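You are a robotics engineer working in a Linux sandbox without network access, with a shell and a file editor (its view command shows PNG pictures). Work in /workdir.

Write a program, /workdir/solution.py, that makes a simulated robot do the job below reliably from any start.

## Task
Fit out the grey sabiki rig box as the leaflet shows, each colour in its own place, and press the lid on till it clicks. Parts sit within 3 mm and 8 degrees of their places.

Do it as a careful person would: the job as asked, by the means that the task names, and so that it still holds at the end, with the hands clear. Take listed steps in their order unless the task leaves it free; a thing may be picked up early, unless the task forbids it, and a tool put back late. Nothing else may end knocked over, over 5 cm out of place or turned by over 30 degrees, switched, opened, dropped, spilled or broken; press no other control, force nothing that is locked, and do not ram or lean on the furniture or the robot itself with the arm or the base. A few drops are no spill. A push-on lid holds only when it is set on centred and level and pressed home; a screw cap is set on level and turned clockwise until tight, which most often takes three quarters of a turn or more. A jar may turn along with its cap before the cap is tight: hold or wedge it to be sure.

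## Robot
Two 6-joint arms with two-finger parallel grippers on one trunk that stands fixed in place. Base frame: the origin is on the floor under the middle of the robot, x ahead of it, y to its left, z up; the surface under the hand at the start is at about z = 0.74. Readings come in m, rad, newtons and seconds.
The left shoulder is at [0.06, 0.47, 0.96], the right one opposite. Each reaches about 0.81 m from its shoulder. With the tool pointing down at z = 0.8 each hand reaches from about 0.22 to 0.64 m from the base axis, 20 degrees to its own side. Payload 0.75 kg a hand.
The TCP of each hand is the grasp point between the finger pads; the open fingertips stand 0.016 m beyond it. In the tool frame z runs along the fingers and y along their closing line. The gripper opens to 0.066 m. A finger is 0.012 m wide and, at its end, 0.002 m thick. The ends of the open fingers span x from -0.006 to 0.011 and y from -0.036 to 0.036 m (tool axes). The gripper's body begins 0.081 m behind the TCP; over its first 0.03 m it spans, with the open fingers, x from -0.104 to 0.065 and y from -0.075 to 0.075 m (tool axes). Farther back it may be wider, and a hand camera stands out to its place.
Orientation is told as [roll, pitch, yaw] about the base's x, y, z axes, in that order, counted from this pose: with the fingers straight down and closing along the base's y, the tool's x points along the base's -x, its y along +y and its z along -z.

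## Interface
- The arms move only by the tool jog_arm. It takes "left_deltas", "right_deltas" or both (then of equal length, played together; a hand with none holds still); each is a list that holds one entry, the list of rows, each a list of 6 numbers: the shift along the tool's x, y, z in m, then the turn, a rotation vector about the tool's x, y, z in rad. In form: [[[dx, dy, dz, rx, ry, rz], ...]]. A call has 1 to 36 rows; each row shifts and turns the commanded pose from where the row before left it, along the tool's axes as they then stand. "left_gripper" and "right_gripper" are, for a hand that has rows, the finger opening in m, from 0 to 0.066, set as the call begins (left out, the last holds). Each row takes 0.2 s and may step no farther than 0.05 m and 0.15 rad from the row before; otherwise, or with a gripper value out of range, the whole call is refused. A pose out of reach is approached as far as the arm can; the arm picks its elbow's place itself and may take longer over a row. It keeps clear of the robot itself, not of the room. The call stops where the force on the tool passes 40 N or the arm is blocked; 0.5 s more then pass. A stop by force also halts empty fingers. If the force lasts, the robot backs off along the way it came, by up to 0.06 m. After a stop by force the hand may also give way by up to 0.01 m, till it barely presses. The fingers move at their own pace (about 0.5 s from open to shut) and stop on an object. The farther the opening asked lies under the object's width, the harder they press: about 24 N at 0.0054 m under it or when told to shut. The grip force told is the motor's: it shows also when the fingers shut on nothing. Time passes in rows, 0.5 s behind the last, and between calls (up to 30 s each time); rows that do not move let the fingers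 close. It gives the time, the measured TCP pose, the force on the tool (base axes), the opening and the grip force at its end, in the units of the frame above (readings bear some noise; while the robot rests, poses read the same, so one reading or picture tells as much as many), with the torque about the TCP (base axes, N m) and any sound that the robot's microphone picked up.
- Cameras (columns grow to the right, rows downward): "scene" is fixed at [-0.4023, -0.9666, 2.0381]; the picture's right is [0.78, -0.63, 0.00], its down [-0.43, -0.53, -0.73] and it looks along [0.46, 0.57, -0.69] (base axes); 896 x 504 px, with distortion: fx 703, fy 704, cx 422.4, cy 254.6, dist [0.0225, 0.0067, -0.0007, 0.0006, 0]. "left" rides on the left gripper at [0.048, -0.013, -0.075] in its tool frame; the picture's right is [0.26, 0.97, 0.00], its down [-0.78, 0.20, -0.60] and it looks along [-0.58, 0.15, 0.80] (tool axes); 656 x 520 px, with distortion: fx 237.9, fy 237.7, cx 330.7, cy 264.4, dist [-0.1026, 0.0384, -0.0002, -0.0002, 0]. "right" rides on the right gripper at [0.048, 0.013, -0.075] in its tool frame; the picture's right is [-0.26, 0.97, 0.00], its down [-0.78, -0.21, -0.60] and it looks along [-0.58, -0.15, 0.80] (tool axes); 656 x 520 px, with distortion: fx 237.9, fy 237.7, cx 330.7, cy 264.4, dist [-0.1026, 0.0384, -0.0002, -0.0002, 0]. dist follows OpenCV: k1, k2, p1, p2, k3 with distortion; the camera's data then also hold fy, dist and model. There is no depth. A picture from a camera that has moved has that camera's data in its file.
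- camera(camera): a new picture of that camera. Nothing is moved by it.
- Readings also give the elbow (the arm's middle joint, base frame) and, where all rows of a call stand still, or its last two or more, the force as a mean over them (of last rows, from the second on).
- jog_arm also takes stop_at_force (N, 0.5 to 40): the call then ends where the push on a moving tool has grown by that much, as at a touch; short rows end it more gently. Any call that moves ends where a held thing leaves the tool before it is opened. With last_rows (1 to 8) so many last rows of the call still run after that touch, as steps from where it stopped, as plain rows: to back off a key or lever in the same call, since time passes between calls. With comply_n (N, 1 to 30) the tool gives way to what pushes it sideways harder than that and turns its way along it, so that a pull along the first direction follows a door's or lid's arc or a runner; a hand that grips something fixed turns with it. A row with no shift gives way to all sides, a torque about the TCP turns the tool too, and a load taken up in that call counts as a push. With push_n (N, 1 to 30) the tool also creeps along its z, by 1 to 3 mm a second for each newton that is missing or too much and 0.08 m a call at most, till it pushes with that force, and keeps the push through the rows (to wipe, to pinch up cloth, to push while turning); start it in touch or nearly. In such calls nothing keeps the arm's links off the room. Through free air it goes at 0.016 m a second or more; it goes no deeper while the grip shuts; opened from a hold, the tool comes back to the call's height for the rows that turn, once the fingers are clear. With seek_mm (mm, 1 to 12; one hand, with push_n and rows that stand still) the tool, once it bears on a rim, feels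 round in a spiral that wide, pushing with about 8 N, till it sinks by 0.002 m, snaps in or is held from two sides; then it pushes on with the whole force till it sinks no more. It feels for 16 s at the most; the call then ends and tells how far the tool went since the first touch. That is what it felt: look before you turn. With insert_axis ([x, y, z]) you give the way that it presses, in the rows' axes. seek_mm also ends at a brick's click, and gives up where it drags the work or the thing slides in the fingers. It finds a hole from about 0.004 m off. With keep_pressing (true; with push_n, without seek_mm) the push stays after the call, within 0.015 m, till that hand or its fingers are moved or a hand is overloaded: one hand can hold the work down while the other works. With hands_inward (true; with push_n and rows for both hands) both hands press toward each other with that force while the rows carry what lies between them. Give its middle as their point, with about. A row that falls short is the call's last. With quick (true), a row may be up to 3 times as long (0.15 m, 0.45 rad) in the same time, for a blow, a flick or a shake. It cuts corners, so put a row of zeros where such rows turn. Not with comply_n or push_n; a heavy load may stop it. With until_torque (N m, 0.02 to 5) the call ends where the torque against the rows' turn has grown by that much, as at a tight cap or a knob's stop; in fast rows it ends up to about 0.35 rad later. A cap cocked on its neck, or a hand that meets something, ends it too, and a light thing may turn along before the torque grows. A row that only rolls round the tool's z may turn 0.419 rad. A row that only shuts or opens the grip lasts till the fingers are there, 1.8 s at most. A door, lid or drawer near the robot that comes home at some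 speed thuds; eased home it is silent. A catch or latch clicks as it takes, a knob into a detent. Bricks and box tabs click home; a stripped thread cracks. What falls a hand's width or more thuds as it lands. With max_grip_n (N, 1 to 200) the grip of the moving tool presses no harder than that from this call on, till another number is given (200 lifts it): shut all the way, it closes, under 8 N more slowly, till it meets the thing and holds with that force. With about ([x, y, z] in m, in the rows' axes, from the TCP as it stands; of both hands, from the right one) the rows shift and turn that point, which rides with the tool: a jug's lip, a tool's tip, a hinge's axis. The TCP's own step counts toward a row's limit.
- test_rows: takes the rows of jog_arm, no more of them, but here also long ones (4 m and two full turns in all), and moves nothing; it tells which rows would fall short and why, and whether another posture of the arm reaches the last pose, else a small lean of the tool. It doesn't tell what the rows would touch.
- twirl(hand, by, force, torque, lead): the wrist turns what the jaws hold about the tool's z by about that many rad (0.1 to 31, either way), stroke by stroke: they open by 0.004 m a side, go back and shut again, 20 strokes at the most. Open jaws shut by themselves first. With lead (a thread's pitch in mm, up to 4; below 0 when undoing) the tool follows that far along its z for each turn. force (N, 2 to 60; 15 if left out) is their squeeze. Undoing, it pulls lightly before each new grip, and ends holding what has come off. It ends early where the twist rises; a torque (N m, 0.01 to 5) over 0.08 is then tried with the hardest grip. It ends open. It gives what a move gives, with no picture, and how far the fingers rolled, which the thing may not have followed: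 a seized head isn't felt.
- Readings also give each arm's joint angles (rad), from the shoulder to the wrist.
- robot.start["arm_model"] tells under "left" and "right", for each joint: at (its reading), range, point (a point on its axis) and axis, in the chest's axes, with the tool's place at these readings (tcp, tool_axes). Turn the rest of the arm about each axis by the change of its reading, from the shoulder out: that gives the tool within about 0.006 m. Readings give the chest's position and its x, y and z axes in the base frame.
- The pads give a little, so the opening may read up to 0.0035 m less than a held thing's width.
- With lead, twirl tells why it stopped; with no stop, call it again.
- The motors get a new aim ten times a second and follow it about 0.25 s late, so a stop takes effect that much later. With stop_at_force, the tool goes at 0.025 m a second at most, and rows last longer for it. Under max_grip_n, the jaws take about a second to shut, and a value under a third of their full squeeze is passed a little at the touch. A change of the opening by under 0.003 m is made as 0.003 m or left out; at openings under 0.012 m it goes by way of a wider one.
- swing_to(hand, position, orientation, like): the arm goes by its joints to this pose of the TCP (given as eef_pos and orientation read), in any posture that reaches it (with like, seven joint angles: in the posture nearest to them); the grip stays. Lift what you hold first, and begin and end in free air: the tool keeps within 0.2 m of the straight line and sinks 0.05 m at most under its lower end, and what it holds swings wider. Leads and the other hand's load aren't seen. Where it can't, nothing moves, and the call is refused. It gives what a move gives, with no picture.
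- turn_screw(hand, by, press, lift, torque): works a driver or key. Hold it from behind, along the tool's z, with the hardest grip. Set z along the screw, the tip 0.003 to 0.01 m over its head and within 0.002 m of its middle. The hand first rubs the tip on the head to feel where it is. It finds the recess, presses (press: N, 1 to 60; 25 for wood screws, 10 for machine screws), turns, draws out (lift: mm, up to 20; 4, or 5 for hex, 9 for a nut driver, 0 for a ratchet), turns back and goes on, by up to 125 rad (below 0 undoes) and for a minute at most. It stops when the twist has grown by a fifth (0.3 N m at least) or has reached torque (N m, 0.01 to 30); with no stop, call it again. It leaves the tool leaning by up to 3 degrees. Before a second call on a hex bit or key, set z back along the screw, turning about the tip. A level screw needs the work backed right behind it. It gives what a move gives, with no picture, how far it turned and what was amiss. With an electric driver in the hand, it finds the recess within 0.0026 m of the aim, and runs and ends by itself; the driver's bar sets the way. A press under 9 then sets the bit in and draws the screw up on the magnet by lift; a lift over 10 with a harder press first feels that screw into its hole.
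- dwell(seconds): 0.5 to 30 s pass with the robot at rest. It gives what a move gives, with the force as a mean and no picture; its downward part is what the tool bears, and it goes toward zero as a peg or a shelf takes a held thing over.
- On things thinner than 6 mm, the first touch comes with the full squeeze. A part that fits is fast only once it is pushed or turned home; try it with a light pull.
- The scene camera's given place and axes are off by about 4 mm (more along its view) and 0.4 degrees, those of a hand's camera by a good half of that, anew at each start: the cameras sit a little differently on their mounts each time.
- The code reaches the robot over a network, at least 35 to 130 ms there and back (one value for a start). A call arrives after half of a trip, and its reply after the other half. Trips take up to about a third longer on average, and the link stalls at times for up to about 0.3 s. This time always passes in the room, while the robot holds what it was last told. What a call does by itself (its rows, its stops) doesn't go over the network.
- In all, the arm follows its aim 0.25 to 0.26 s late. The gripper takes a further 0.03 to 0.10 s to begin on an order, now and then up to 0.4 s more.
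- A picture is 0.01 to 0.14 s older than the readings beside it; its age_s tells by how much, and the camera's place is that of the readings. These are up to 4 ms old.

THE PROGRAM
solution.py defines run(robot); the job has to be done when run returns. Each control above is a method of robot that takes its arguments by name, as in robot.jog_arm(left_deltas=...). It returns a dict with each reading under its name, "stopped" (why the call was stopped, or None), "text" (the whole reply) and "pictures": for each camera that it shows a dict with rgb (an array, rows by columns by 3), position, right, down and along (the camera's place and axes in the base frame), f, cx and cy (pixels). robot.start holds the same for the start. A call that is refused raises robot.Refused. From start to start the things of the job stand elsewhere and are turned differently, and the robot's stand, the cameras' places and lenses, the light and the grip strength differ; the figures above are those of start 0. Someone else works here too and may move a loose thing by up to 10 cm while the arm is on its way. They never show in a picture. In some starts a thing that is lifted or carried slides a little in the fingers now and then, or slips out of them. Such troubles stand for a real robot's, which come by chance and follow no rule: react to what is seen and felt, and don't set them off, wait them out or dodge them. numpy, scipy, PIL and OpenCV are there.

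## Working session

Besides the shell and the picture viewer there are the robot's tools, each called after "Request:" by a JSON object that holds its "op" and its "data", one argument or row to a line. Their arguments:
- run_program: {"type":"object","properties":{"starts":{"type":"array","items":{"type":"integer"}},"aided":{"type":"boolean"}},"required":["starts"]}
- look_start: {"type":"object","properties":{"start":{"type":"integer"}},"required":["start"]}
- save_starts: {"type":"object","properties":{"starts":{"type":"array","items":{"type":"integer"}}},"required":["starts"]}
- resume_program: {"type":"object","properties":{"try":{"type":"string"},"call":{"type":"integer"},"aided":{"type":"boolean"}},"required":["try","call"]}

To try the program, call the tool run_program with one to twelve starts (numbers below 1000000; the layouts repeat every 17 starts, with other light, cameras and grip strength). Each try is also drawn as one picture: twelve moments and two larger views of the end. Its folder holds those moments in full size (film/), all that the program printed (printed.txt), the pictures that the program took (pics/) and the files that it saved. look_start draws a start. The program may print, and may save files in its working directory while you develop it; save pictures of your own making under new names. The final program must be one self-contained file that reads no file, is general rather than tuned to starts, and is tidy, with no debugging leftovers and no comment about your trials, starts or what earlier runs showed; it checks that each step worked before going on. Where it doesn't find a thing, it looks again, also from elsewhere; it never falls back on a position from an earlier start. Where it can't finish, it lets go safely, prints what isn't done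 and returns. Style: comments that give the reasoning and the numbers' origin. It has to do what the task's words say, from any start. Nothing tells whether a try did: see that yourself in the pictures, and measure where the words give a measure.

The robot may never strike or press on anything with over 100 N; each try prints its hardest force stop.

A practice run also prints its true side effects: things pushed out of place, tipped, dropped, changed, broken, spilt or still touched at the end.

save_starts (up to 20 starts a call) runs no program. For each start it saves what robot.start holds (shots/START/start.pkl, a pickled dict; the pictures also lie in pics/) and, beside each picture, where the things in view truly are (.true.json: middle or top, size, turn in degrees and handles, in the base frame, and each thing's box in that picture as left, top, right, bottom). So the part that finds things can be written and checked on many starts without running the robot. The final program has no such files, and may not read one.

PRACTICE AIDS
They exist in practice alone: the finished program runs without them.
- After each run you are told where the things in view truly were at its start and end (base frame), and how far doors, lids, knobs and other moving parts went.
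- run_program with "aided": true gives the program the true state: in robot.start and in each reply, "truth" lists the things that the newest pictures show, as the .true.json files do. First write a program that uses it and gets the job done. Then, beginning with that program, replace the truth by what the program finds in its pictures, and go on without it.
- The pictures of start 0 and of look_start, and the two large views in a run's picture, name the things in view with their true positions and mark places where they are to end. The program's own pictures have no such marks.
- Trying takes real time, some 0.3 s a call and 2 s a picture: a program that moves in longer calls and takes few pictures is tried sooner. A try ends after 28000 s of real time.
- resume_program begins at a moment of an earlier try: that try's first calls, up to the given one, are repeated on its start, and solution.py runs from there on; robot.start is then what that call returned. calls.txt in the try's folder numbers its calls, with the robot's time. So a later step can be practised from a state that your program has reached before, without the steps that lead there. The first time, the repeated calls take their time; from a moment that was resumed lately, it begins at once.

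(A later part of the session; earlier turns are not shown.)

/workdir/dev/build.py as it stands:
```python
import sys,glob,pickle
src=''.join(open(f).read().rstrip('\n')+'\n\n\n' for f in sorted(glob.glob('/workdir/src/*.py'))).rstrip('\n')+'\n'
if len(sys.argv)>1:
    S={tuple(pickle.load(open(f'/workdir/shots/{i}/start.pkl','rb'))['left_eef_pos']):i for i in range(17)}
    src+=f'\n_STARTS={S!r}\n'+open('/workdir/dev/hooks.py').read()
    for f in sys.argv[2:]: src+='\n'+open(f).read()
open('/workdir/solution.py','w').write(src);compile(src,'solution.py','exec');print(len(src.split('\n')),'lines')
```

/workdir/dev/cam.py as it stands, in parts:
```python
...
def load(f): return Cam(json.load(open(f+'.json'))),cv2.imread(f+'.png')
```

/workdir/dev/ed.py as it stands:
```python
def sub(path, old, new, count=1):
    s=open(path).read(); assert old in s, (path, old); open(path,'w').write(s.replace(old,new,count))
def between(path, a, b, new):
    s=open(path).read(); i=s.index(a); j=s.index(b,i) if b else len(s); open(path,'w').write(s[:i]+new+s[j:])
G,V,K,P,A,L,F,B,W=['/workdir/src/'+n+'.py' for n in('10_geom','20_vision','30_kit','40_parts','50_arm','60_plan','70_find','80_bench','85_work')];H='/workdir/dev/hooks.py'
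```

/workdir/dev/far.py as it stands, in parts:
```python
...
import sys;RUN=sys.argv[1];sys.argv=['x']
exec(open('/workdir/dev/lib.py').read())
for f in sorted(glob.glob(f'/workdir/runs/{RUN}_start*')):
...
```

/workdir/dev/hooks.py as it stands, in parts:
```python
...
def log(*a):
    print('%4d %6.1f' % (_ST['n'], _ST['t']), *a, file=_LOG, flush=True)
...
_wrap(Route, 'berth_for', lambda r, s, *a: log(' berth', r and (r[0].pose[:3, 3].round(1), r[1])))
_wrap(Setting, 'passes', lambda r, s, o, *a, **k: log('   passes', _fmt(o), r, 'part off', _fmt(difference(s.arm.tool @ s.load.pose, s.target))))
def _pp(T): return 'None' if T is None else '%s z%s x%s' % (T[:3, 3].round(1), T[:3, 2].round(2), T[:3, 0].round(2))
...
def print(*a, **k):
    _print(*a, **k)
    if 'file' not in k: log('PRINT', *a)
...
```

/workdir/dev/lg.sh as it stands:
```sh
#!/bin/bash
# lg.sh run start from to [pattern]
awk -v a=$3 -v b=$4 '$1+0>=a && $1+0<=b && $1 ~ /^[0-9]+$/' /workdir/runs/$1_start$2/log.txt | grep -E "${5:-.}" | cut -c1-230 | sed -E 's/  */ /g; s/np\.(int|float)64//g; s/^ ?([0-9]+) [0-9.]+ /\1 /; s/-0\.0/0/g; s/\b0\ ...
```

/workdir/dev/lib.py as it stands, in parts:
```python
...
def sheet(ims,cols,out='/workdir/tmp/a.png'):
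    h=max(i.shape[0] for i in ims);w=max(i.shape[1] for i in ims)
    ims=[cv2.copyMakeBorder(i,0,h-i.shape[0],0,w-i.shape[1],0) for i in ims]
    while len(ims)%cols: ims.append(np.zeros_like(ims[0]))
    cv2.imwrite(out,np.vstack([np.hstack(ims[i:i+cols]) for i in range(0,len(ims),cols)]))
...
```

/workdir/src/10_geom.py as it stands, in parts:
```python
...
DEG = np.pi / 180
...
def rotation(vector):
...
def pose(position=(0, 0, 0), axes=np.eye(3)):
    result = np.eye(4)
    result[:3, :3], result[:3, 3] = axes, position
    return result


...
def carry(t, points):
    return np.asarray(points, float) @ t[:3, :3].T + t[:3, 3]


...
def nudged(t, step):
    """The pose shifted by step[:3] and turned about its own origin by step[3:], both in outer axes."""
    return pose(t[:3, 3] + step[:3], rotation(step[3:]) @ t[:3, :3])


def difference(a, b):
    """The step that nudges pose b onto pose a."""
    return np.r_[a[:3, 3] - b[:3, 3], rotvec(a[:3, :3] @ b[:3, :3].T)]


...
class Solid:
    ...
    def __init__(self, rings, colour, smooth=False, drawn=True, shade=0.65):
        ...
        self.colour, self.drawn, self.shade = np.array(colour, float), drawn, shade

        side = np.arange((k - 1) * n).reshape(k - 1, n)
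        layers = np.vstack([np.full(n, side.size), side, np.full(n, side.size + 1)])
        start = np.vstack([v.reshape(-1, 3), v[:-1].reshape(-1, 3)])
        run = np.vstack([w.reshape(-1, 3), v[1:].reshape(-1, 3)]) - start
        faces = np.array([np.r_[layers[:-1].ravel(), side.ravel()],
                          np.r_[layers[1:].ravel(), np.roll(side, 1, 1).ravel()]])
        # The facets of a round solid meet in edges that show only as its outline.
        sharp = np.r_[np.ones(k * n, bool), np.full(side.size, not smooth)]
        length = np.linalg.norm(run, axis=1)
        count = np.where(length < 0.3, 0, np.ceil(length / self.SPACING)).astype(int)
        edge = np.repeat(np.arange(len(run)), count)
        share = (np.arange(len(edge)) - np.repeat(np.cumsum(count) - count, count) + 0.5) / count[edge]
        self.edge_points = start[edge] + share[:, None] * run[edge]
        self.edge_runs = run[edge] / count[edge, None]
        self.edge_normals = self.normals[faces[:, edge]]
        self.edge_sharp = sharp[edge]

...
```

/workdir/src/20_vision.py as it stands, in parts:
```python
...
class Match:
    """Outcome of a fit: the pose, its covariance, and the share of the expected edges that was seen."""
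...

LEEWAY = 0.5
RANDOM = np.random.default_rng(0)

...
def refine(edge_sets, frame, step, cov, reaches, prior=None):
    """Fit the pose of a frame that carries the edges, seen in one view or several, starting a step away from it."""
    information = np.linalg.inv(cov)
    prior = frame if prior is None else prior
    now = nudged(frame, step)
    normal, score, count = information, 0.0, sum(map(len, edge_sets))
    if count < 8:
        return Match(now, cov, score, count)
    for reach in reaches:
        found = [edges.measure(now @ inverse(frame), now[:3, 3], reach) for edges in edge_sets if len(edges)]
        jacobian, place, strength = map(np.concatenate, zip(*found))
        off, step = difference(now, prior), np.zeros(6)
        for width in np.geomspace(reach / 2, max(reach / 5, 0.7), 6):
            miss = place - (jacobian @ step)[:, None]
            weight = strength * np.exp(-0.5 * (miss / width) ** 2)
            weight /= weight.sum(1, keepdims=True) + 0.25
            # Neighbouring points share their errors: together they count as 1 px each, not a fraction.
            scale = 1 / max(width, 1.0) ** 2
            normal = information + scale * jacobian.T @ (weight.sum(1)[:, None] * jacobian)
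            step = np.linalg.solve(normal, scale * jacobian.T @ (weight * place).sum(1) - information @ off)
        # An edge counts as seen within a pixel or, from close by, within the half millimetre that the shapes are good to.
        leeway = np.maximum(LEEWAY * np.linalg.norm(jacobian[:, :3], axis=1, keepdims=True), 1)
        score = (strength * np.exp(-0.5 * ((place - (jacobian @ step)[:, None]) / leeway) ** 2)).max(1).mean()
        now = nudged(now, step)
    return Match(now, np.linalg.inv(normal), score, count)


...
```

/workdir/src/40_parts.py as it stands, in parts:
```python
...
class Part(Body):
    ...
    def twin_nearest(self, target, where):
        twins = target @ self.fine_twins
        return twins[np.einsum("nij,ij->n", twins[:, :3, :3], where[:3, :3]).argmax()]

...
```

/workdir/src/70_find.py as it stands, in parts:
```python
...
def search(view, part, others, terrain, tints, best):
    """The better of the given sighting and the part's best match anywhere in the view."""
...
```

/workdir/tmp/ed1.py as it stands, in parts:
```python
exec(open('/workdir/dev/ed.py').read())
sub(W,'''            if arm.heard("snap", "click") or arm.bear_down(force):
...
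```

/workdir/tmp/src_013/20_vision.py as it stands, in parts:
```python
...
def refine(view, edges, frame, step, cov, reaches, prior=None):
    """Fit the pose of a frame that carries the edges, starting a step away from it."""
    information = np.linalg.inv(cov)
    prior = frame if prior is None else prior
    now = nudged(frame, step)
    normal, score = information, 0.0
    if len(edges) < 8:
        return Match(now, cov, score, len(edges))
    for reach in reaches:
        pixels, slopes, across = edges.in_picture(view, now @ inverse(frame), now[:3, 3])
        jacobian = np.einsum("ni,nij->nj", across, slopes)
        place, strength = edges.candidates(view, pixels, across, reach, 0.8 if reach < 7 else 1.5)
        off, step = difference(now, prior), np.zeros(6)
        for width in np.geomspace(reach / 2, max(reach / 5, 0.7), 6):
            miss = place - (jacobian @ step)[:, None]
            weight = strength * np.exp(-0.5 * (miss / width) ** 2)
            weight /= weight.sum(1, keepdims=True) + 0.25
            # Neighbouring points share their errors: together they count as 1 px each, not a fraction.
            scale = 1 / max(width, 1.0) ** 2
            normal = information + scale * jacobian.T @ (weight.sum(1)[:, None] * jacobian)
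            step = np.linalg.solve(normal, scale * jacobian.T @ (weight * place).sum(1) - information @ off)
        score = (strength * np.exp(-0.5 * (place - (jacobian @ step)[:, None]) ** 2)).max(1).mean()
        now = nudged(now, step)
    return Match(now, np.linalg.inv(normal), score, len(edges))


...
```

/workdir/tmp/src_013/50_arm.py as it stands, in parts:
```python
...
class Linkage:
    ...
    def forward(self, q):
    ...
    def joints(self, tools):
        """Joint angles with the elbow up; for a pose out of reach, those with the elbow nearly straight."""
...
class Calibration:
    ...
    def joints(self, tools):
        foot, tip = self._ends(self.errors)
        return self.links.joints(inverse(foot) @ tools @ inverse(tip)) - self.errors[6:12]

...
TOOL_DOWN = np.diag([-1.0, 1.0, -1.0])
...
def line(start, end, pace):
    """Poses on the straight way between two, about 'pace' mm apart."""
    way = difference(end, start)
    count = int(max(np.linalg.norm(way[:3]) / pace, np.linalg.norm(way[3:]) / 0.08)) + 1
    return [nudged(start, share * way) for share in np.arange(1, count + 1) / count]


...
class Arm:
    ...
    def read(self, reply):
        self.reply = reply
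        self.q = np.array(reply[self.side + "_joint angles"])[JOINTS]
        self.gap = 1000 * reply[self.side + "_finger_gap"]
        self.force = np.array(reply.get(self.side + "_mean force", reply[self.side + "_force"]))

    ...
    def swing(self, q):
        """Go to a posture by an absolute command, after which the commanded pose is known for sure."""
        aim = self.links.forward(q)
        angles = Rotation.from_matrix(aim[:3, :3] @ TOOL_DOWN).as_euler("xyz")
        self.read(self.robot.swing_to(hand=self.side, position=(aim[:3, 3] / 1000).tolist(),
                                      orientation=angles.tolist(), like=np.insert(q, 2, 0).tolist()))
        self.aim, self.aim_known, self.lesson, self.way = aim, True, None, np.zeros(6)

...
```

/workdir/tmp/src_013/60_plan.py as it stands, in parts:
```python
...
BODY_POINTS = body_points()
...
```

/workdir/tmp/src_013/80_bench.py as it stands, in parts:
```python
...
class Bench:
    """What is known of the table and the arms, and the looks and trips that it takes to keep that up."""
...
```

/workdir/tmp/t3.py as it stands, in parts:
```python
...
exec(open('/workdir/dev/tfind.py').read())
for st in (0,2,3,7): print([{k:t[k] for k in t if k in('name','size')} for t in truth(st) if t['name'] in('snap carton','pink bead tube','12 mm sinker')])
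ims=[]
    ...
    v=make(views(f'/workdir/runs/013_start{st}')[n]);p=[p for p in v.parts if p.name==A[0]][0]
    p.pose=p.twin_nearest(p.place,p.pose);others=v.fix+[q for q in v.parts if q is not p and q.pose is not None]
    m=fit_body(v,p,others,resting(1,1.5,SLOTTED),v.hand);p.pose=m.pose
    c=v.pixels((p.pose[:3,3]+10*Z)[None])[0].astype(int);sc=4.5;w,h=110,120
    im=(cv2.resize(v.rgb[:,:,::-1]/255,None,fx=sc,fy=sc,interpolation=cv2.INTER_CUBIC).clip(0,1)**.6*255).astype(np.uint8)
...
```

```bash
cd /workdir && cat > tmp/p1.py <<'E'
exec(open('/workdir/dev/ed.py').read())
between(V,"        # An edge counts as seen within a pixel","        now = nudged(now, step)\n    return Match(now, np","        score = (strength * np.exp(-0.5 * (place - (jacobian @ step)[:, None]) ** 2)).max(1).mean()\n")
sub(V,"LEEWAY = 0.5\n","")
sub('/workdir/tmp/t3.py',"for st in (0,2,3,7): print","for st in (): print")
sub('/workdir/tmp/t3.py',"sc=4.5;w,h=110,120","sc=5;w,h=100,100")
sub('/workdir/tmp/t3.py',"    p.pose=p.twin_nearest(p.place,p.pose);others","    p.pose=p.twin_nearest(p.place,p.pose) if p.pose[2,3]<40 and p.pose[0,3]>-100 else p.pose;others")
E
python3 tmp/p1.py; dev/lg.sh 013 109 70 86 "look|load|see" | cut -c1-140;python3 tmp/t3.py "12 mm sinker" 109:85 106:86 109:87 109:75 109:78 109:80
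```

```text
71 look l score 0.79 news (0 -0.1 -0.2 | 0 0 0) off (1.2 -1.4 0.6 | -0.5 -0.2 0)
71 see 12 mm sinker True 0.58/46 moved (0.2 0 0 | 0.1 0.4 0) at [-155.1 310.1 24.5] (2, 0.15)
73 look l score 0.59 news (0.1 0.2 0.2 | 0.1 -0.1 0) off (-1.8 -0.4 -1.8 | -0.1 0 -0.2)
73 load True 0.58/66 0.60/66 0.57/71 0.48/84 0.58/74 0.58/71 0.59/66 from seat (-0.2 0.1 0.2 | -0.1 -1.2 0) at [-34.1 69.9 69.2]
73 see sinker rack True 0.61/172 moved (-0.7 0 0 | 0.1 -0.2 -0.2) at [-33.1 58. 19.2] (0.3, 0.1)
78 look l score 0.58 news (-0.3 -0.2 0.4 | 0 -0.1 0) off (-0.8 0.6 -2.7 | 0.2 0.2 0.1)
78 load True 0.50/65 0.46/70 0.50/67 0.24/56 0.48/65 0.35/72 0.39/72 from seat (0.4 0 -0.2 | 0.4 2.0 0) at [-34.5 71.6 56. ]
78 see sinker rack True 0.63/129 moved (-0.2 0.1 0 | 0.1 -0.1 -0.8) at [-33.3 58.1 19.2] (0.3, 0.1)
80 look l score 0.59 news (0.2 0.1 0 | 0 0 0) off (-0.5 -0.9 0 | -0.1 0.2 -0.2)
80 load True 0.58/62 0.58/62 0.57/65 0.38/53 0.56/66 0.58/65 0.57/67 from seat (0.2 0.1 -0.5 | 0 2.5 0) at [-33.7 69.5 58.7]
80 see sinker rack True 0.61/155 moved (0.2 -0.1 0 | 0 0 -0.1) at [-33.2 58. 19.3] (0.3, 0.1)
85 look l score 0.59 news (-0.2 0 0 | 0 0 0) off (-0.3 -0.7 3.7 | -0.4 -0.3 -0.1)
85 see 12 mm sinker True 0.46/60 0.56/59 0.53/68 0.38/80 0.52/58 moved (-2.1 2.6 4.6 | -8.8 -9.3 -0.1) at [-35.2 73. 38.5] (4, 1.5)Traceback (most recent call last):
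  File "/workdir/tmp/t3.py", line 7, in <module>
    v=make(views(f'/workdir/runs/013_start{st}')[n]);p=[p for p in v.parts if p.name==A[0]][0]
           ~~~~~~~~~~~~~~~~~~~~~~~~~~~~~~~~~~~~~^^^
KeyError: 75
```

```bash
cd /workdir && python3 tmp/t3.py "12 mm sinker" 109:85 106:86 109:87 109:71 109:73 109:80
```

```text
(no output)
```

View /workdir/tmp/a.png

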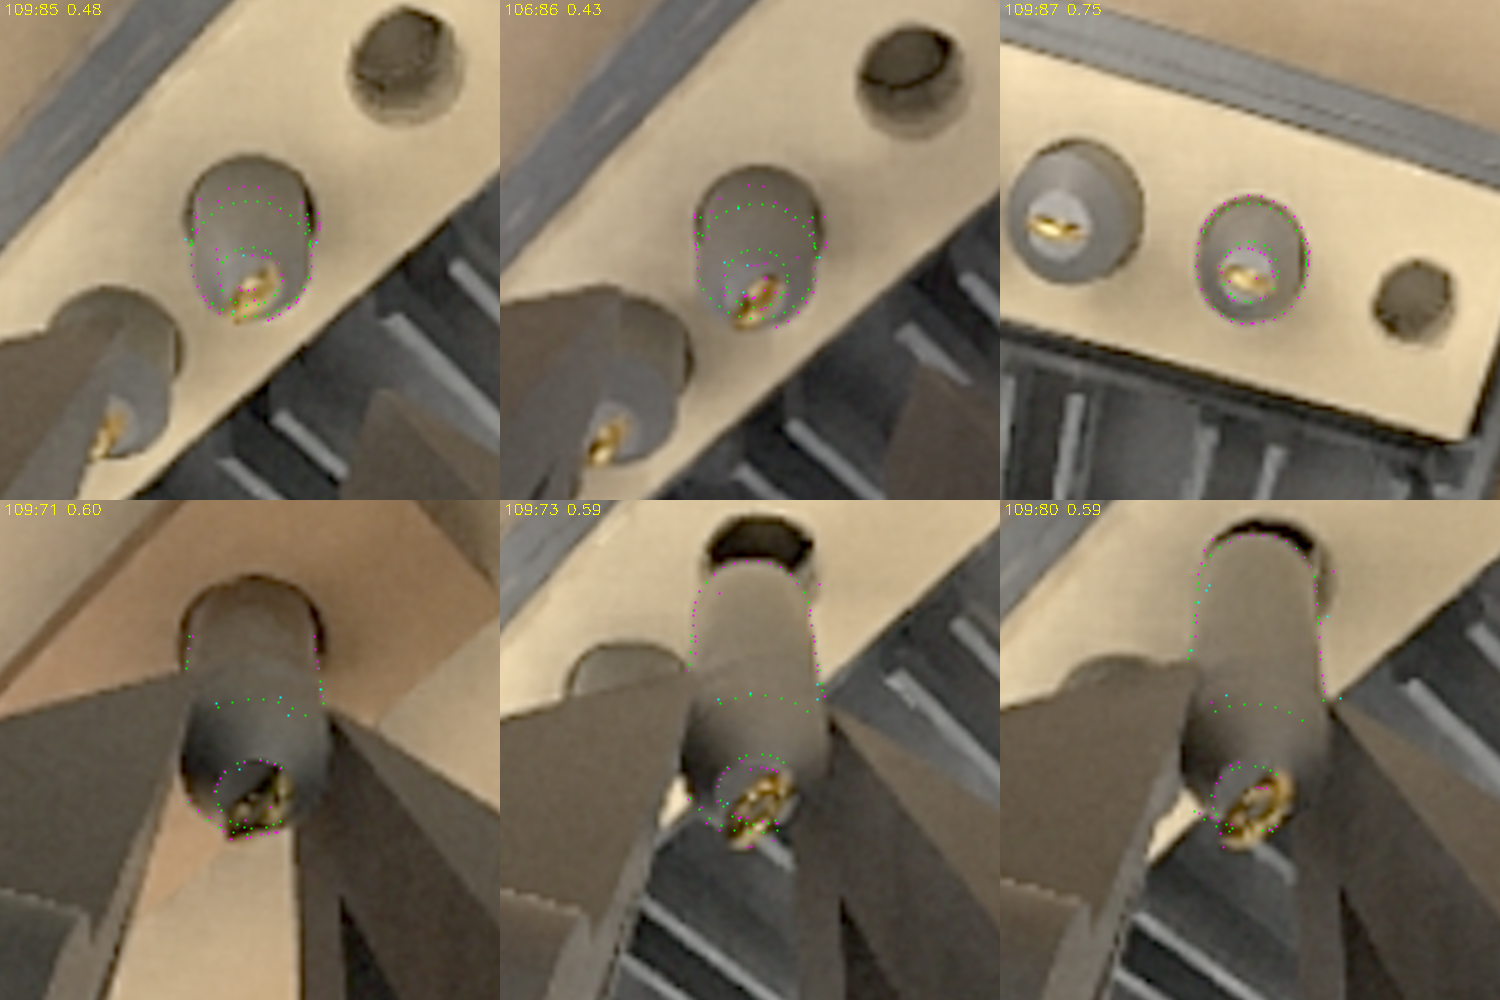

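```bash
cd /workdir && cat > tmp/p1.py <<'E'
exec(open('/workdir/dev/ed.py').read())
sub(G,'''        # The facets of a round solid meet in edges that show only as its outline.
        sharp = np.r_[np.ones(k * n, bool), np.full(side.size, not smooth)]
''','''        # The facets of a round solid meet in edges that show only as its outline; just its two ends have a rim.
        sharp = np.full(len(run), not smooth)
        sharp[:n] = sharp[(k - 1) * n:k * n] = True
''')
E
python3 tmp/p1.py; cat > tmp/t4.py <<'E'
import glob,re
for f in sorted(glob.glob('/workdir/runs/013_*/log.txt')):
    st=f.split('start')[1][:3];name='';L=open(f).read().split('\n')
    for i,l in enumerate(L):
        if ' pick ' in l: name=l.split(' pick ')[1].split(' (')[0];k=0
        if ' load ' in l:
            k+=1
            if 'SLIPPED' in l:
                s=[float(x) for x in re.findall(r'(\d\.\d\d)/',l)]
                nxt=[m for m in L[i:] if 'GO_IN' in m or 'PRINT' in m or ' berth ' in m][0]
                print(st,l.split()[0],name[:12],'#%d'%k,'%.2f +%.2f'%(s[0],max(s)-s[0]),re.search(r'\(.*?\)',l).group(),'OK' if 'True h' in nxt else 'slid' if 'berth' in nxt else 'no')
E
python3 tmp/t4.py | sed 's/-0\.0/0/g'
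```

```text
103 171 green bead t #1 0.52 +0.17 (1.5 0.2 1.5 | 0.2 4.1 0.0) OK
104 202 snap carton #1 0.44 +0.20 (-3.4 -0.7 3.5 | 2.1 -4.0 -0.2) OK
104 242 snap carton #1 0.39 +0.23 (-5.9 -0.4 4.0 | 1.2 -8.7 -0.2) slid
105 151 snap carton #1 0.33 +0.20 (-3.6 0.1 2.8 | 0.5 -5.4 -0.4) OK
105 203 pink bead tu #1 0.59 +0.09 (1.2 0 -1.9 | 0.2 -2.2 0.0) OK
105 309 teal winder #1 0.42 +0.10 (-5.4 -0.7 -1.3 | 3.5 -5.3 0.3) OK
106 55 16 mm sinker #4 0.50 +0.24 (1.0 0.0 -0.9 | 0.3 8.2 -0.1) slid
107 217 green bead t #1 0.56 +0.11 (-3.0 -0.1 -2.1 | -0.2 -11.0 -0.2) slid
107 220 green bead t #2 0.50 +0.20 (2.4 -0.3 1.5 | 1.0 8.6 0.6) slid
107 222 green bead t #3 0.54 +0.09 (-0.6 -0.2 -0.3 | -0.1 -3.0 -0.1) no
107 227 green bead t #4 0.61 +0.10 (-0.6 0.0 0.7 | -0.1 -0.8 -0.2) OK
108 158 snap carton #1 0.58 +0.09 (3.8 2.4 -4.3 | -1.4 4.2 0.5) slid
108 160 snap carton #2 0.34 +0.19 (4.3 2.8 -4.8 | -1.4 5.1 0.2) slid
108 162 snap carton #3 0.29 +0.20 (5.4 1.1 -6.6 | -1.2 5.3 0.5) slid
108 164 snap carton #4 0.34 +0.11 (3.5 0.6 -4.7 | -0.9 12.4 0.3) slid
108 302 purple winde #4 0.35 +0.33 (0.7 -0.2 -8.7 | 0.8 1.1 -0.2) slid
109 218 snap carton #1 0.50 +0.23 (2.3 -0.4 -0.4 | 1.6 12.0 0.1) slid
116 147 short divide #1 0.64 +0.13 (-1.4 -0.5 2.3 | 0.7 0.3 -0.2) OK
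116 219 snap carton #1 0.33 +0.16 (1.6 -0.4 -0.7 | -0.4 5.0 0.3) no
116 244 snap carton #6 0.50 +0.08 (1.2 0.3 -3.7 | -0.2 3.9 -0.6) no
116 266 snap carton #11 0.42 +0.29 (-3.4 0.3 4.1 | 0.2 16.1 -0.2) slid
116 317 snap carton #2 0.21 +0.19 (3.1 -0.1 5.1 | 0.2 16.9 -1.5) slid
116 319 snap carton #3 0.48 +0.18 (-3.9 -0.1 4.5 | 0.5 15.5 0.3) slid
116 487 lid #1 0.65 +0.08 (-3.0 -2.2 2.3 | 2.5 -0.4 1.2) OK
```

```bash
cd /workdir && for f in runs/01[23]_*/log.txt; do echo -n "${f:5:3}:$(echo $f | sed 's/.*start//;s/\/.*//') "; awk '/pick lid/{p=1} p&&/passes|see lid|bear 10|bear 20|SOUND/' $f | sed -E 's/  */ /g; s/-0\.0/0/g' | awk '/passes/{s=1; sub(/.*\) (True|False)/,substr($0,index($0,") ")+2,1)); printf "%s ", $0; next} s&&/see lid/{sub(/.*see lid True/,""); sub(/ at .*/,""); printf "| %s ", $0; next} /bear 10/{printf "b10 z=%s ", $7 $8} /SOUND/{printf "SND "}' | sed 's/part off //g' | cut -c1-330; echo; done | grep -v ': *$' | grep '('; dev/lg.sh 013 116 484 520 "move|land|load|passes|see|bear|STOP" | cut -c1-170 | head -24
```

```text
012:0 T (-0.3 -0.3 0.9 | 0.0 0.1 -0.1) |  0.63/389 0.63/389 0.63/389 0.31/366 0.63/389 moved (-1.0 -0.2 0.2 | -0.2 0.5 -0.3) SND |  0.60/382 moved (2.0 0.7 -2.1 | 0.2 -1.7 0.1) |  0.59/345 moved (1.4 -0.3 2.9 | -0.8 -0.5 -0.1) |  0.65/376 moved (-1.5 0.6 -2.8 | 0.4 2.1 0.5) 
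012:12 T (1.0 -0.8 0.1 | -0.3 -0.2 -0.2) |  0.58/442 0.58/442 0.38/384 0.26/397 0.58/442 moved (0.0 -0.3 0.3 | -0.2 0.1 -0.2) SND |  0.58/383 moved (2.1 1.0 -2.5 | -0.4 -0.2 0.2) |  0.73/329 moved (-1.1 -0.8 0.1 | 0.1 -0.3 0.0) |  0.56/386 moved (0.1 0.1 0.5 | 0.3 0.4 0.1) 
012:13 T (-0.5 1.3 1.4 | 0.2 0 0.1) |  0.71/475 0.71/476 0.71/477 0.46/409 0.71/474 moved (0.1 0.5 0.2 | -0.2 0.2 -0.1) SND |  0.69/507 moved (0.4 -0.6 -1.3 | 0.2 0.7 -0.1) |  0.46/430 moved (2.7 0.2 -2.1 | 1.0 -0.1 0.2) |  0.57/388 moved (-4.1 2.1 0.2 | -0.9 4.0 -0.6) 
012:14 T (-0.3 -0.4 -0.7 | -0.3 0.3 -0.1) |  0.73/432 moved (0.3 -0.4 0.4 | -0.2 0.3 -0.4) SND |  0.67/389 moved (0.4 1.0 -1.2 | -0.3 1.2 0.1) |  0.63/405 moved (-0.9 -0.1 -1.0 | 0.2 0 -0.1) |  0.58/390 moved (0.9 -0.4 0.8 | 0.4 -1.5 0) 
012:16 T (0.5 0.9 -0.3 | -0.1 0 -0.2) |  0.62/443 0.62/443 0.62/448 0.39/416 0.62/444 moved (-0.8 0.2 0.3 | -0.2 0.6 0.0) SND |  0.55/381 moved (2.6 1.0 -2.1 | 0 -0.9 0.4) |  0.75/347 moved (-0.3 -0.8 0 | 0.2 0.2 -0.2) |  0.56/350 moved (0.5 0.8 1.0 | -0.2 0.1 -0.2) 
012:3 T (0.1 -0.1 0.6 | 0 0.1 -0.2) |  0.64/445 0.65/447 0.65/447 0.36/396 0.65/448 moved (-0.4 -0.2 0.6 | -0.3 0.5 -0.2) SND |  0.63/388 moved (1.9 2.2 -2.2 | -0.3 -0.9 0.5) |  0.75/352 moved (0 -1.5 -0.6 | 0.4 0.7 0.0) |  0.59/401 moved (-0.6 0.2 1.1 | 0.3 0.7 0) 
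012:4 T (-0.7 -0.2 -0.2 | 0.0 0.2 -0.1) |  0.69/436 0.69/436 0.69/376 0.25/323 0.69/436 moved (-0.7 -0.8 0.4 | -0.2 0.5 -0.2) SND |  0.65/372 moved (1.8 1.8 -1.9 | -0.3 -1.0 0.4) |  0.77/319 moved (0.1 -0.3 -0.1 | 0.3 0.6 0.1) |  0.54/367 moved (1.0 1.5 0.2 | 0.3 1.0 0.4) 
012:8 T (-1.3 -0.3 0.2 | 0.2 0.5 -0.2) |  0.63/461 0.63/461 0.63/461 0.51/461 0.63/461 moved (-0.6 -0.7 0.0 | 0.1 0.2 0.0) SND |  0.62/387 moved (0.9 -0.2 -1.4 | 0.2 0.3 0.0) |  0.55/413 moved (0.7 0.4 0.2 | -0.5 -1.0 -0.1) |  0.51/430 moved (-0.5 0.7 -3.2 | 2.0 -1.1 -0.2) 
012:9 T (0.8 -0.2 0.4 | 0.1 -0.1 0.1) |  0.59/421 0.59/421 0.38/417 0.29/318 0.59/421 moved (-0.7 -0.6 0.4 | -0.4 0.0 0.1) SND |  0.59/374 moved (1.6 1.5 -0.9 | 0.0 0.5 -0.4) |  0.48/329 moved (-0.5 0.0 0.2 | -0.1 -0.3 -0.1) |  0.50/415 moved (0.4 -0.6 -0.6 | 0.5 -0.5 0.4) 
013:102 T (-0.4 1.1 1.1 | -0.1 -0.3 0) |  0.73/398 moved (0 0.6 0.2 | -0.2 0.3 0.0) b10 z=4.699.1] SND |  0.46/493 moved (-0.5 -0.4 1.5 | 1.5 0.8 -0.1) 
013:103 T (1.0 0.3 0.7 | 0.3 0.1 0) |  0.60/481 0.61/480 0.60/480 0.37/411 0.61/481 moved (-0.1 0.4 0.2 | -0.1 0.2 0.1) b10 z=-6.399.3] SND |  0.53/399 moved (-0.4 0.2 -1.7 | 0.4 0.8 1.2) 
013:104 T (0.8 0.8 -0.2 | 0.2 0.2 -0.2) |  0.73/433 moved (0.4 0.3 0.2 | -0.2 0.6 -0.3) b10 z=-2.197.6] SND |  0.70/321 moved (-0.3 -0.5 -0.9 | -0.1 0.2 0.0) 
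013:107 T (0.7 0.6 0.3 | 0.3 -0.1 -0.1) |  0.66/434 0.67/433 0.67/433 0.55/380 0.67/433 moved (-0.3 -0.3 0.4 | -0.2 0.4 -0.3) b10 z=-4.796.8] SND |  0.67/315 moved (0 0.5 -1.1 | -0.1 -0.2 0.0) 
013:116 T (3.4 1.6 2.8 | 0.5 -0.2 -0.5) |  0.64/385 0.71/365 0.70/365 0.70/367 0.59/439 moved (0.8 1.0 0 | -2.3 4.6 0.7) b10 z=2.8101.6] b10 z=24.4104.6] b10 z=-16.988.6] 
013:118 T (0.5 -0.6 0 | -0.2 -0.1 0) |  0.72/426 moved (-0.3 -0.2 0.2 | -0.2 0.5 -0.1) b10 z=-2.797.6] SND |  0.68/319 moved (-0.1 -0.4 -0.9 | -0.2 0.3 0) 
485 see lid True 0.63/293 moved (-0.2 0.3 0 | -0.6 0 0.1) at [-125. -278.8 22.6] (1, 0.1)
486 land r at [0.1 -8.1 100.2] off (0.1 -0.5 -5.1 | -0.4 -0.1 0.2) lag [-2 12 5 -6 -1 5] sag [-1 4 11 4 -1 5] F [1.9, 0.8, -0.1] gap 13.3
487 load True 0.65/295 0.65/295 0.67/307 0.54/312 0.65/295 0.73/308 0.60/312 0.65/295 0.65/295 0.72/308 SLIPPED from seat (-3.0 -2.2 2.3 | 2.5 -0.4 1.2) at [-2.2 -2.8 56.
488 move r at [1.6 -6.6 88.3] off (1.5 -0.5 3.6 | 0.3 -0.1 -0.3) lag [-5 1 5 0 1 9] sag [0 7 11 1 -3 4] F [-1.9, -2.8, 6.7] gap 13.3
489 move r at [3.3 -4.8 87.8] off (3.2 1.3 4.2 | 0.5 -0.2 -0.5) lag [-5 7 -13 -1 6 15] sag [0 7 11 1 -3 4] F [1.0, -1.5, 8.2] gap 13.5
489 passes (0 0 -0.5 | 0 0 0) True part off (3.4 1.6 2.8 | 0.5 -0.2 -0.5)
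491 move r at [5.8 -5.8 114.8] off (1.4 0.1 3.1 | 0.1 -0.4 -0.2) lag [0 43 16 0 -8 5] sag [0 7 11 1 -3 4] F [0.7, 1.3, -2.0] gap 28.5
492 see lid True 0.64/385 0.71/365 0.70/365 0.70/367 0.59/439 moved (0.8 1.0 0 | -2.3 4.6 0.7) at [0.8 1. 42. ] (2, 0.15)
494 land r at [0.2 -0.7 106.2] off (-0.1 -1.1 -4.8 | -0.5 0 -0.2) lag [-1 13 9 -3 -2 8] sag [0 7 11 1 -3 4] F [1.5, 2.0, 1.0] gap 0
496 land r at [1.6 2.6 101.3] off (1.3 2.2 7.3 | 0.6 -0.6 0.2) lag [1 1 0 1 -1 1] sag [0 9 13 -2 -4 7] F [-1.2, -0.4, 10.4] gap 0
497 bear 10 [1.9 2.8 101.6] z [0.31 0.18 -0.93] F [1.23 1.72 11.09] M [06, 0.1, 03] lag [-1 0 4 -2 -9 1]
498 bear 15 [2.7 3.2 101.8] z [0.31 0.18 -0.93] F [0.03 -0.36 12.86] M [07, 0.08, 03] lag [-1 -4 -3 -6 -8 8]
499 bear 20 [2.6 3.3 102. ] z [0.31 0.18 -0.93] F [-2.49 -3.09 15.74] M [0.04, -0.1, 0.03] lag [0 -9 -29 -6 -1 4]
500 bear 25 [0.7 2.5 102.8] z [0.3 0.17 -0.94] F [1.96 2.97 24.47] M [0.11, 08, 0.02] lag [2 -24 -51 -10 -4 4]
501 bear 30 [-0.1 1.9 102.3] z [0.3 0.17 -0.94] F [4.55 6.16 28.14] M [04, 03, 01] lag [1 -37 -44 -12 -6 4]
502 bear 34 [2.4 2.5 100.5] z [0.31 0.18 -0.93] F [3.89 3.96 30.99] M [08, 06, 01] lag [-3 -44 -36 -14 -12 6]
503 bear 37 [3. 3.5 101.3] z [0.31 0.19 -0.93] F [0.84 0.55 36.35] M [-0.13, 0.06, 0] lag [-2 -54 -36 -15 -12 6]
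504 STOPPED stopped in row 4 (right hand): the force on the tool passed its limit at 42 N (the readings are from after the stop); the commanded pose is now the measured o
504 bear 50 [3.1 2.7 102.4] z [0.31 0.18 -0.93] F [1.59 1.36 40.86] M [0, 0.01, 0] lag [0 0 0 0 0 0]
505 move r at [1.7 4.5 141.4] off (1.4 4.1 20.4 | 2.1 -1.2 0.4) lag [0 12 21 2 -21 2] sag [0 5 10 -2 -4 5] F [2.0, 3.6, -1.1] gap 0
506 move r at [1.8 6.3 167.4] off (0.1 1.8 17.4 | 1.5 -1.0 0.4) lag [0 15 24 0 -16 1] sag [0 5 10 -2 -4 5] F [-0.2, 0.4, -2.3] gap 0
509 land r at [-178.3 -342.9 243.4] off (0.4 0 1.6 | 0.2 0 -0.2) lag [-1 4 0 -2 3 1] sag [0 5 10 -2 -4 5] F [0.2, 0.4, 2.0] gap 0
510 land l at [5.3 24.1 111.6] off (-1.4 -0.3 -0.7 | 0.4 0.2 -0.3) lag [6 6 2 -9 6 8] sag [6 3 13 -4 -6 8] F [0.8, -0.8, 0.3] gap 0
512 land l at [8.4 23.8 103.7] off (1.7 -0.6 8.4 | -0.1 -0.3 0) lag [8 -1 -13 -10 18 3] sag [6 5 12 -5 -3 7] F [-3.3, 3.6, 13.5] gap 0
```

```bash
cd /workdir && cat > dev/e4.py <<'E'
def experiment(robot):
    b=Bench(robot);rng=np.random.default_rng(1);out=[]
    for arm in b.arms:
        arm.swing(arm.parked);s=1 if arm.side=='left' else -1;n=0
        while n<350:
            p=np.array([rng.uniform(240,420),s*rng.uniform(-120,400),rng.uniform(765,830)])
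            T=pose(p,rotation(Z*rng.uniform(-np.pi,np.pi)*0.6)@rotation(-Y*rng.uniform(10,62)*DEG)@rotation(Z*rng.uniform(-np.pi,np.pi))@TOOL_DOWN)
            q=arm.links.joints(T);low,high=arm.links.limits
            if np.minimum(q-low,high-q).min()<0.05 or q[4]<0.3: continue
            rows=[];aim=arm.aim
            for k in range(1,7):
                g=arm.links.forward(arm.parked+(q-arm.parked)*k/6)
                sh,tw=difference(g,aim).reshape(2,3)@aim[:3,:3];rows.append(np.r_[sh/1000,tw].round(4).tolist());aim=g
            try: r=robot.test_rows(**{arm.side+'_deltas':[rows]})
            except robot.Refused as e: out.append((arm.side,T,q,'REFUSED '+str(e)));n+=1;continue
            out.append((arm.side,T,q,r['text']));n+=1
        arm.swing(arm.parked)
    _pk.dump(out,open('body.pkl','wb'))
    print(out[0][3][:300]);print(b.arms[0].links.hand,b.arms[0].links.fore,b.arms[0].links.upper)
E
python3 dev/build.py dev dev/e4.py; for s in 102 103 104 107 118; do dev/lg.sh 013 $s 300 2000 "land|bear 10" | grep -B1 "bear 10" | cut -c1-100; done
```

```text
2218 lines
375 land r at [4. 4.4 99.8] off (0.7 0.5 3.1 | 0.2 -0.2 0.1) lag [-4 4 -3 13 11 -19] sag [-4 9 5 10 
376 bear 10 [4.2 4.6 99.1] z [0.19 0.19 -0.96] F [-1.46 -1.24 11.86] M [07, 0.08, 0] lag [-3 -5 3 14
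442 land r at [-0. -2.7 98.1] off (1.3 0.5 3.7 | 0.3 -0.1 -0.1) lag [-1 3 2 2 6 -4] sag [-2 6 15 5 -
443 bear 10 [0.2 -2.1 97.6] z [0.18 0.31 -0.94] F [2.04 2.49 11.73] M [09, 0.06, 0.02] lag [-1 -7 3 
363 land r at [0.3 -4.5 97.4] off (2.4 -0.6 2.9 | 0.2 -0.3 0) lag [-3 -3 11 -9 -4 8] sag [2 0 22 -5 
364 bear 10 [0.1 -4.7 96.8] z [0.18 0.3 -0.94] F [0.67 1.01 11.48] M [02, 0.01, 01] lag [-1 -10 7 -5
348 land r at [-0.2 -3.1 97.5] off (1.9 0.7 3.1 | 0.2 -0.3 0.2) lag [5 9 -11 -9 7 6] sag [4 9 4 -6 0
349 bear 10 [0.3 -2.7 97.6] z [0.18 0.31 -0.94] F [0.9 1.57 11.95] M [07, 0.08, 0.01] lag [5 2 -7 -8
```

Request:
{"op": "run_program", "data": {
  "starts": [1]
}}

```text
start 1: the program ran to its end; ended at 77 s after 704 calls; force stops 0; side effects: none; picture: runs/014_start1/film.png
truly, at the start (base frame, m): sinker rack middle [0.34, 0.135, 0.773], turned -90.0 degrees; thinnest pencil sinker middle [0.325, 0.29, 0.783], turned -90.0 degrees; thin pencil sinker middle [0.325, 0.37, 0.783], turned -90.0 degrees; thick pencil sinker middle [0.325, 0.25, 0.783], turned -90.0 degrees; thickest pencil sinker middle [0.325, 0.33, 0.783], turned -90.0 degrees; long divider middle [0.56, -0.19, 0.774], turned -90.0 degrees; short divider middle [0.34, 0.04, 0.775], turned -90.0 degrees; short divider middle [0.34, -0.005, 0.775], turned -90.0 degrees; green bead tube middle [0.318, -0.162, 0.781], turned -38.0 degrees; pink bead tube middle [0.372, -0.164, 0.781], turned -87.0 degrees; snap carton middle [0.567, -0.044, 0.782], turned -113.0 degrees; red rig winder middle [0.465, 0.279, 0.784], turned 0.0 degrees; orange rig winder middle [0.465, 0.381, 0.784], turned 0.0 degrees; yellow rig winder middle [0.465, 0.211, 0.784], turned 0.0 degrees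; green rig winder middle [0.465, 0.347, 0.784], turned 0.0 degrees; teal rig winder middle [0.465, 0.415, 0.784], turned 0.0 degrees
truly, at the end (base frame, m): sinker rack middle [0.34, 0.135, 0.773], turned -90.0 degrees; thinnest pencil sinker middle [0.325, 0.29, 0.783], turned -90.0 degrees; thin pencil sinker middle [0.325, 0.37, 0.783], turned -90.0 degrees; thick pencil sinker middle [0.325, 0.25, 0.783], turned -90.0 degrees; thickest pencil sinker middle [0.325, 0.33, 0.783], turned -90.0 degrees; long divider middle [0.56, -0.19, 0.774], turned -90.0 degrees; short divider middle [0.34, 0.04, 0.775], turned -90.0 degrees; short divider middle [0.34, -0.005, 0.775], turned -90.0 degrees; green bead tube middle [0.318, -0.162, 0.781], turned -38.0 degrees; pink bead tube middle [0.372, -0.164, 0.781], turned -87.0 degrees; snap carton middle [0.567, -0.044, 0.782], turned -113.0 degrees; red rig winder middle [0.465, 0.279, 0.784], turned 0.0 degrees; orange rig winder middle [0.465, 0.381, 0.784], turned 0.0 degrees; yellow rig winder middle [0.465, 0.211, 0.784], turned 0.0 degrees; green rig winder middle [0.465, 0.347, 0.784], turned 0.0 degrees; teal rig winder middle [0.465, 0.415, 0.784], turned 0.0 degrees
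every row is in reach
199.73287160605284 300.01778280628633 305.8530529519037
```

```bash
cd /workdir && cat > tmp/t5.py <<'E'
exec(open('/workdir/dev/lib.py').read())
D=pickle.load(open('/workdir/runs/014_start1/body.pkl','rb'))
import collections,re
print(collections.Counter(re.sub(r'[-\d.]+','#',d[3])[:170] for d in D).most_common(6))
ims=[]
for side in('left','right'):
  for a,b in((0,1),(0,2)):
    im=np.full((520,380,3),255,np.uint8)
    for s,T,q,t in D:
        if s!=side: continue
        w=T[:3,3]-199.7*T[:3,2];bad='body' in t
        v=(int(w[0]*.7),int(260-w[1]*.6)) if b==1 else (int(w[0]*.7),int(500-(w[2]-820)*2))
        cv2.circle(im,v,3,(0,0,255) if bad else (0,160,0) if 'every row' in t else (255,0,0),-1)
    for x in(100,200,300): cv2.line(im,(int(x*.7),0),(int(x*.7),520),(200,200,200))
    if b==1:
        for y in range(-400,401,100): cv2.line(im,(0,int(260-y*.6)),(380,int(260-y*.6)),(200,200,200) if y else (0,0,0))
    ims.append(im)
sheet(ims,4)
E
python3 tmp/t5.py
```

```text
[('every row is in reach', 588), ("right hand would fall short: row # (row #: the arm would meet the robot's body; short by # m and # rad; no clear posture reaches the last pose from here; it does with the", 46), ("left hand would fall short: row # (row #: the arm would meet the robot's body; short by # m and # rad; no clear posture reaches the last pose from here; it does with the ", 45), ("left hand would fall short: row # (row #: the arm would meet the robot's body; short by # m and # rad; no clear posture reaches the last pose from here)", 6), ("right hand would fall short: row #, # (row #: the arm would meet the robot's body; short by # m and # rad; no clear posture reaches the last pose from here)", 5), ("left hand would fall short: row #, # (row #: the arm would meet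 the robot's body; short by # m and # rad; no clear posture reaches the last pose from here; it does with t", 4)]
```

View /workdir/tmp/a.png

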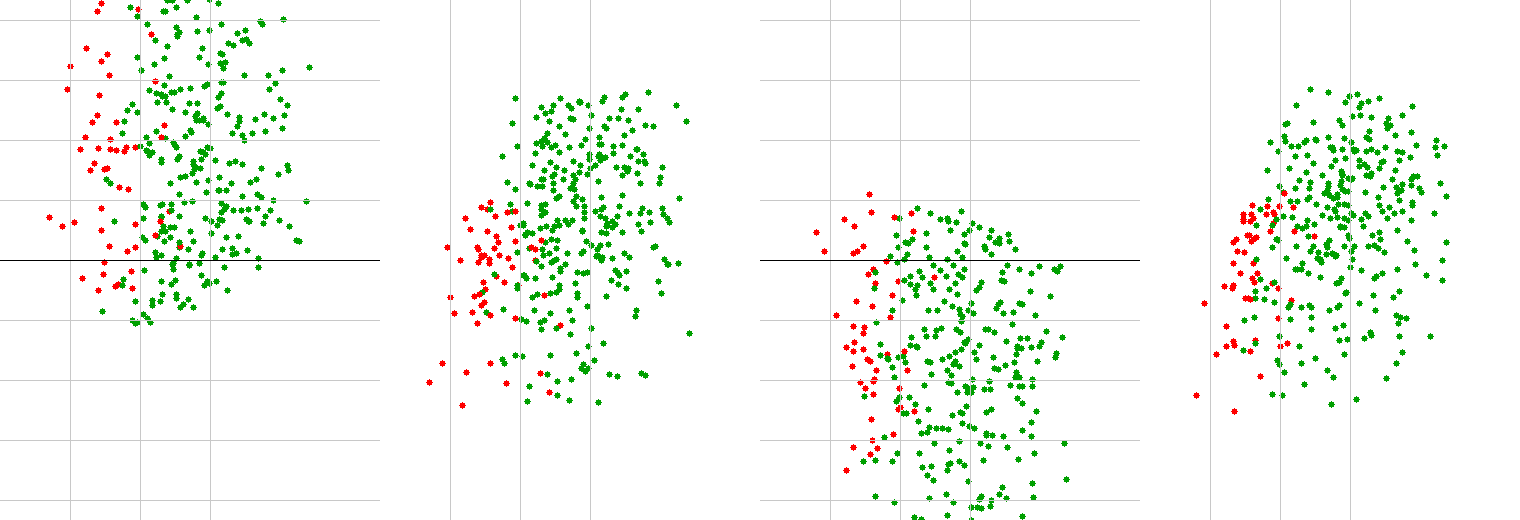

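```bash
cd /workdir && cat > tmp/t5.py <<'E'
exec(open('/workdir/dev/lib.py').read())
D=pickle.load(open('/workdir/runs/014_start1/body.pkl','rb'))
bad=np.array(['body' in d[3] for d in D]);Pts=np.array([carry(d[1],BODY_POINTS) for d in D]);res=[]
for X0 in range(60,260,10):
  for Z0 in range(740,1100,10):
    hit=((Pts[...,0]<X0)&(Pts[...,2]<Z0)).any(1);res.append(((hit!=bad).sum(),(bad&~hit).sum(),(hit&~bad).sum(),X0,Z0))
print(sorted(res)[:5]);print(sorted([r for r in res if r[1]<=1],key=lambda r:r[2])[:5])
_,_,_,X0,Z0=sorted(res)[0];hit=((Pts[...,0]<X0)&(Pts[...,2]<Z0)).any(1)
for d,h,b in zip(D,hit,bad):
    if b and not h: print(d[0][0],d[1][:3,3].round(),d[1][:3,2],'x',d[1][:3,0],(d[1][:3,3]-200*d[1][:3,2]).round(),d[3].split('short by')[1][:8])
E
python3 tmp/t5.py | head -30
```

```text
[(np.int64(20), np.int64(9), np.int64(11), 170, 830), (np.int64(22), np.int64(3), np.int64(19), 170, 840), (np.int64(28), np.int64(3), np.int64(25), 180, 830), (np.int64(29), np.int64(21), np.int64(8), 160, 840), (np.int64(29), np.int64(24), np.int64(5), 170, 820)]
[(np.int64(35), np.int64(1), np.int64(34), 170, 850), (np.int64(42), np.int64(1), np.int64(41), 180, 840), (np.int64(45), np.int64(1), np.int64(44), 170, 860), (np.int64(62), np.int64(0), np.int64(62), 170, 870), (np.int64(62), np.int64(0), np.int64(62), 180, 850)]
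r [275.  -7. 797.] [ 0.57  0.05 -0.82] x [-0.77 -0.32 -0.55] [161. -16. 961.]  0.005 m
r [ 243. -212.  786.] [ 0.18 -0.3  -0.94] x [-0.33  0.88 -0.34] [ 207. -152.  973.]  0.015 m
r [317.  -1. 766.] [ 0.34  0.14 -0.93] x [0.85 0.38 0.37] [249. -29. 952.]  0.004 m
r [ 331. -347.  798.] [ 0.67 -0.49 -0.56] x [0.61 0.79 0.04] [ 197. -249.  911.]  0.029 m
r [264.  44. 771.] [ 0.22 -0.02 -0.97] x [ 0.2  -0.98  0.06] [220.  48. 966.]  0.007 m
r [ 255. -376.  801.] [ 0.17 -0.62 -0.77] x [-0.32 -0.77  0.55] [ 221. -252.  954.]  0.004 m
l [283. 348. 820.] [ 0.6  -0.49 -0.63] x [ 0.34  0.87 -0.35] [163. 445. 946.]  0.032 m
l [291. 203. 798.] [ 0.63 -0.13 -0.77] x [-0.38  0.81 -0.45] [166. 230. 952.]  0.006 m
l [268. 298. 769.] [ 0.26 -0.39 -0.88] x [-0.03 -0.92  0.39] [217. 375. 946.]  0.02 m 
```

View /workdir/start0/pics/000_scene.png

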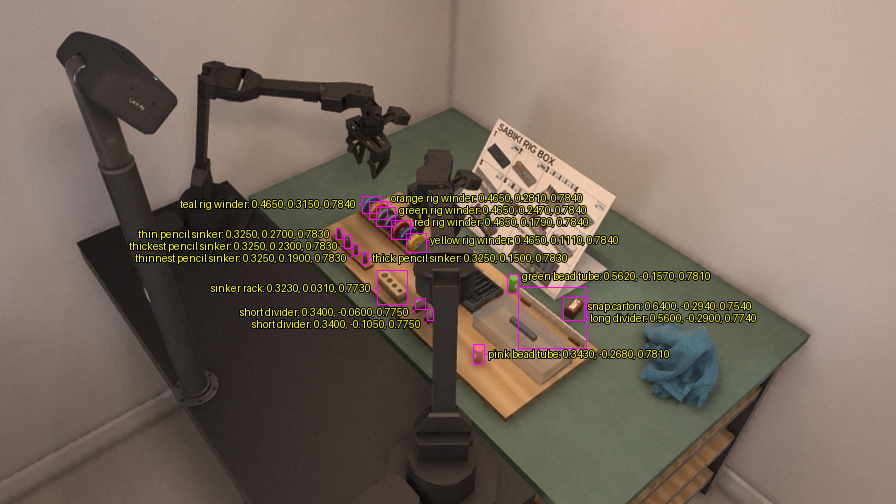

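```bash
cd /workdir && grep -h -m1 -o "[^.]*out of reach[^;]*;[^;]*" runs/013_start105/calls.txt runs/013_start105/printed.txt | head -2; python3 - <<'E'
import pickle
R=pickle.load(open('/workdir/runs/013_start105/rec.pkl','rb'))['sends']
t=[s['reply']['text'] for s in R if 'out of reach' in s['reply']['text']];print(len(t),t[0].split('\n')[0][:400])
import glob,collections,re
C=collections.Counter()
for f in glob.glob('/workdir/runs/013_*/rec.pkl'):
    for s in pickle.load(open(f,'rb'))['sends']:
        for l in s['reply']['text'].split('\n'):
            if not re.match(r'(left|right|t|chest)[_: ]',l): C[re.sub(r'[-\d.]+','#',l)[:150]]+=1
for k,v in C.most_common(14): print(v,k)
E
```

```text
17 t: 492.9
28 stops so far: #, the hardest at # N
5 heard: snap
2 stopped in row # (left hand): the force on the tool passed its limit at # N (the readings are from after the stop); the commanded pose is now the meas
1 stopped in row # (right hand): the force on the tool passed its limit at # N (the readings are from after the stop); the commanded pose is now the mea
1 stopped in row # (right hand): the held thing left the tool; the commanded pose is now the measured one
```

```bash
cd /workdir && python3 - <<'E'
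import pickle,glob,collections,re
C=collections.Counter()
for f in glob.glob('/workdir/runs/01[23]_*/rec.pkl'):
    for s in pickle.load(open(f,'rb'))['sends']:
        for l in s['reply']['text'].split('\n'):
            if 'reach' in l: C[f[14:-8]+' '+re.sub(r'[-\d.]+','#',l)[:260]]+=1;keys=[k for k in s['reply'] if 'reach' in str(s['reply'][k]) ]
for k,v in C.most_common(8): print(v,k)
print(keys)
E
```

```text
8 013_start105 left hand out of reach, approached as far as the arm can: row # (row #: the arm would meet the robot's body; short by # m and # rad)
8 013_start105 left hand out of reach, approached as far as the arm can: row # (row #: joint # at its end (# is at the shoulder); short by # m and # rad)
8 013_start108 right hand out of reach, approached as far as the arm can: row # (row #: the arm would meet the robot's body; short by # m and # rad)
5 013_start108 right hand out of reach, approached as far as the arm can: row # (row #: the arm is stretched; short by # m and # rad)
1 013_start105 left hand out of reach, approached as far as the arm can: row # (row #: the arm can't take that pose from this posture; short by # m and # rad)
['text']
```

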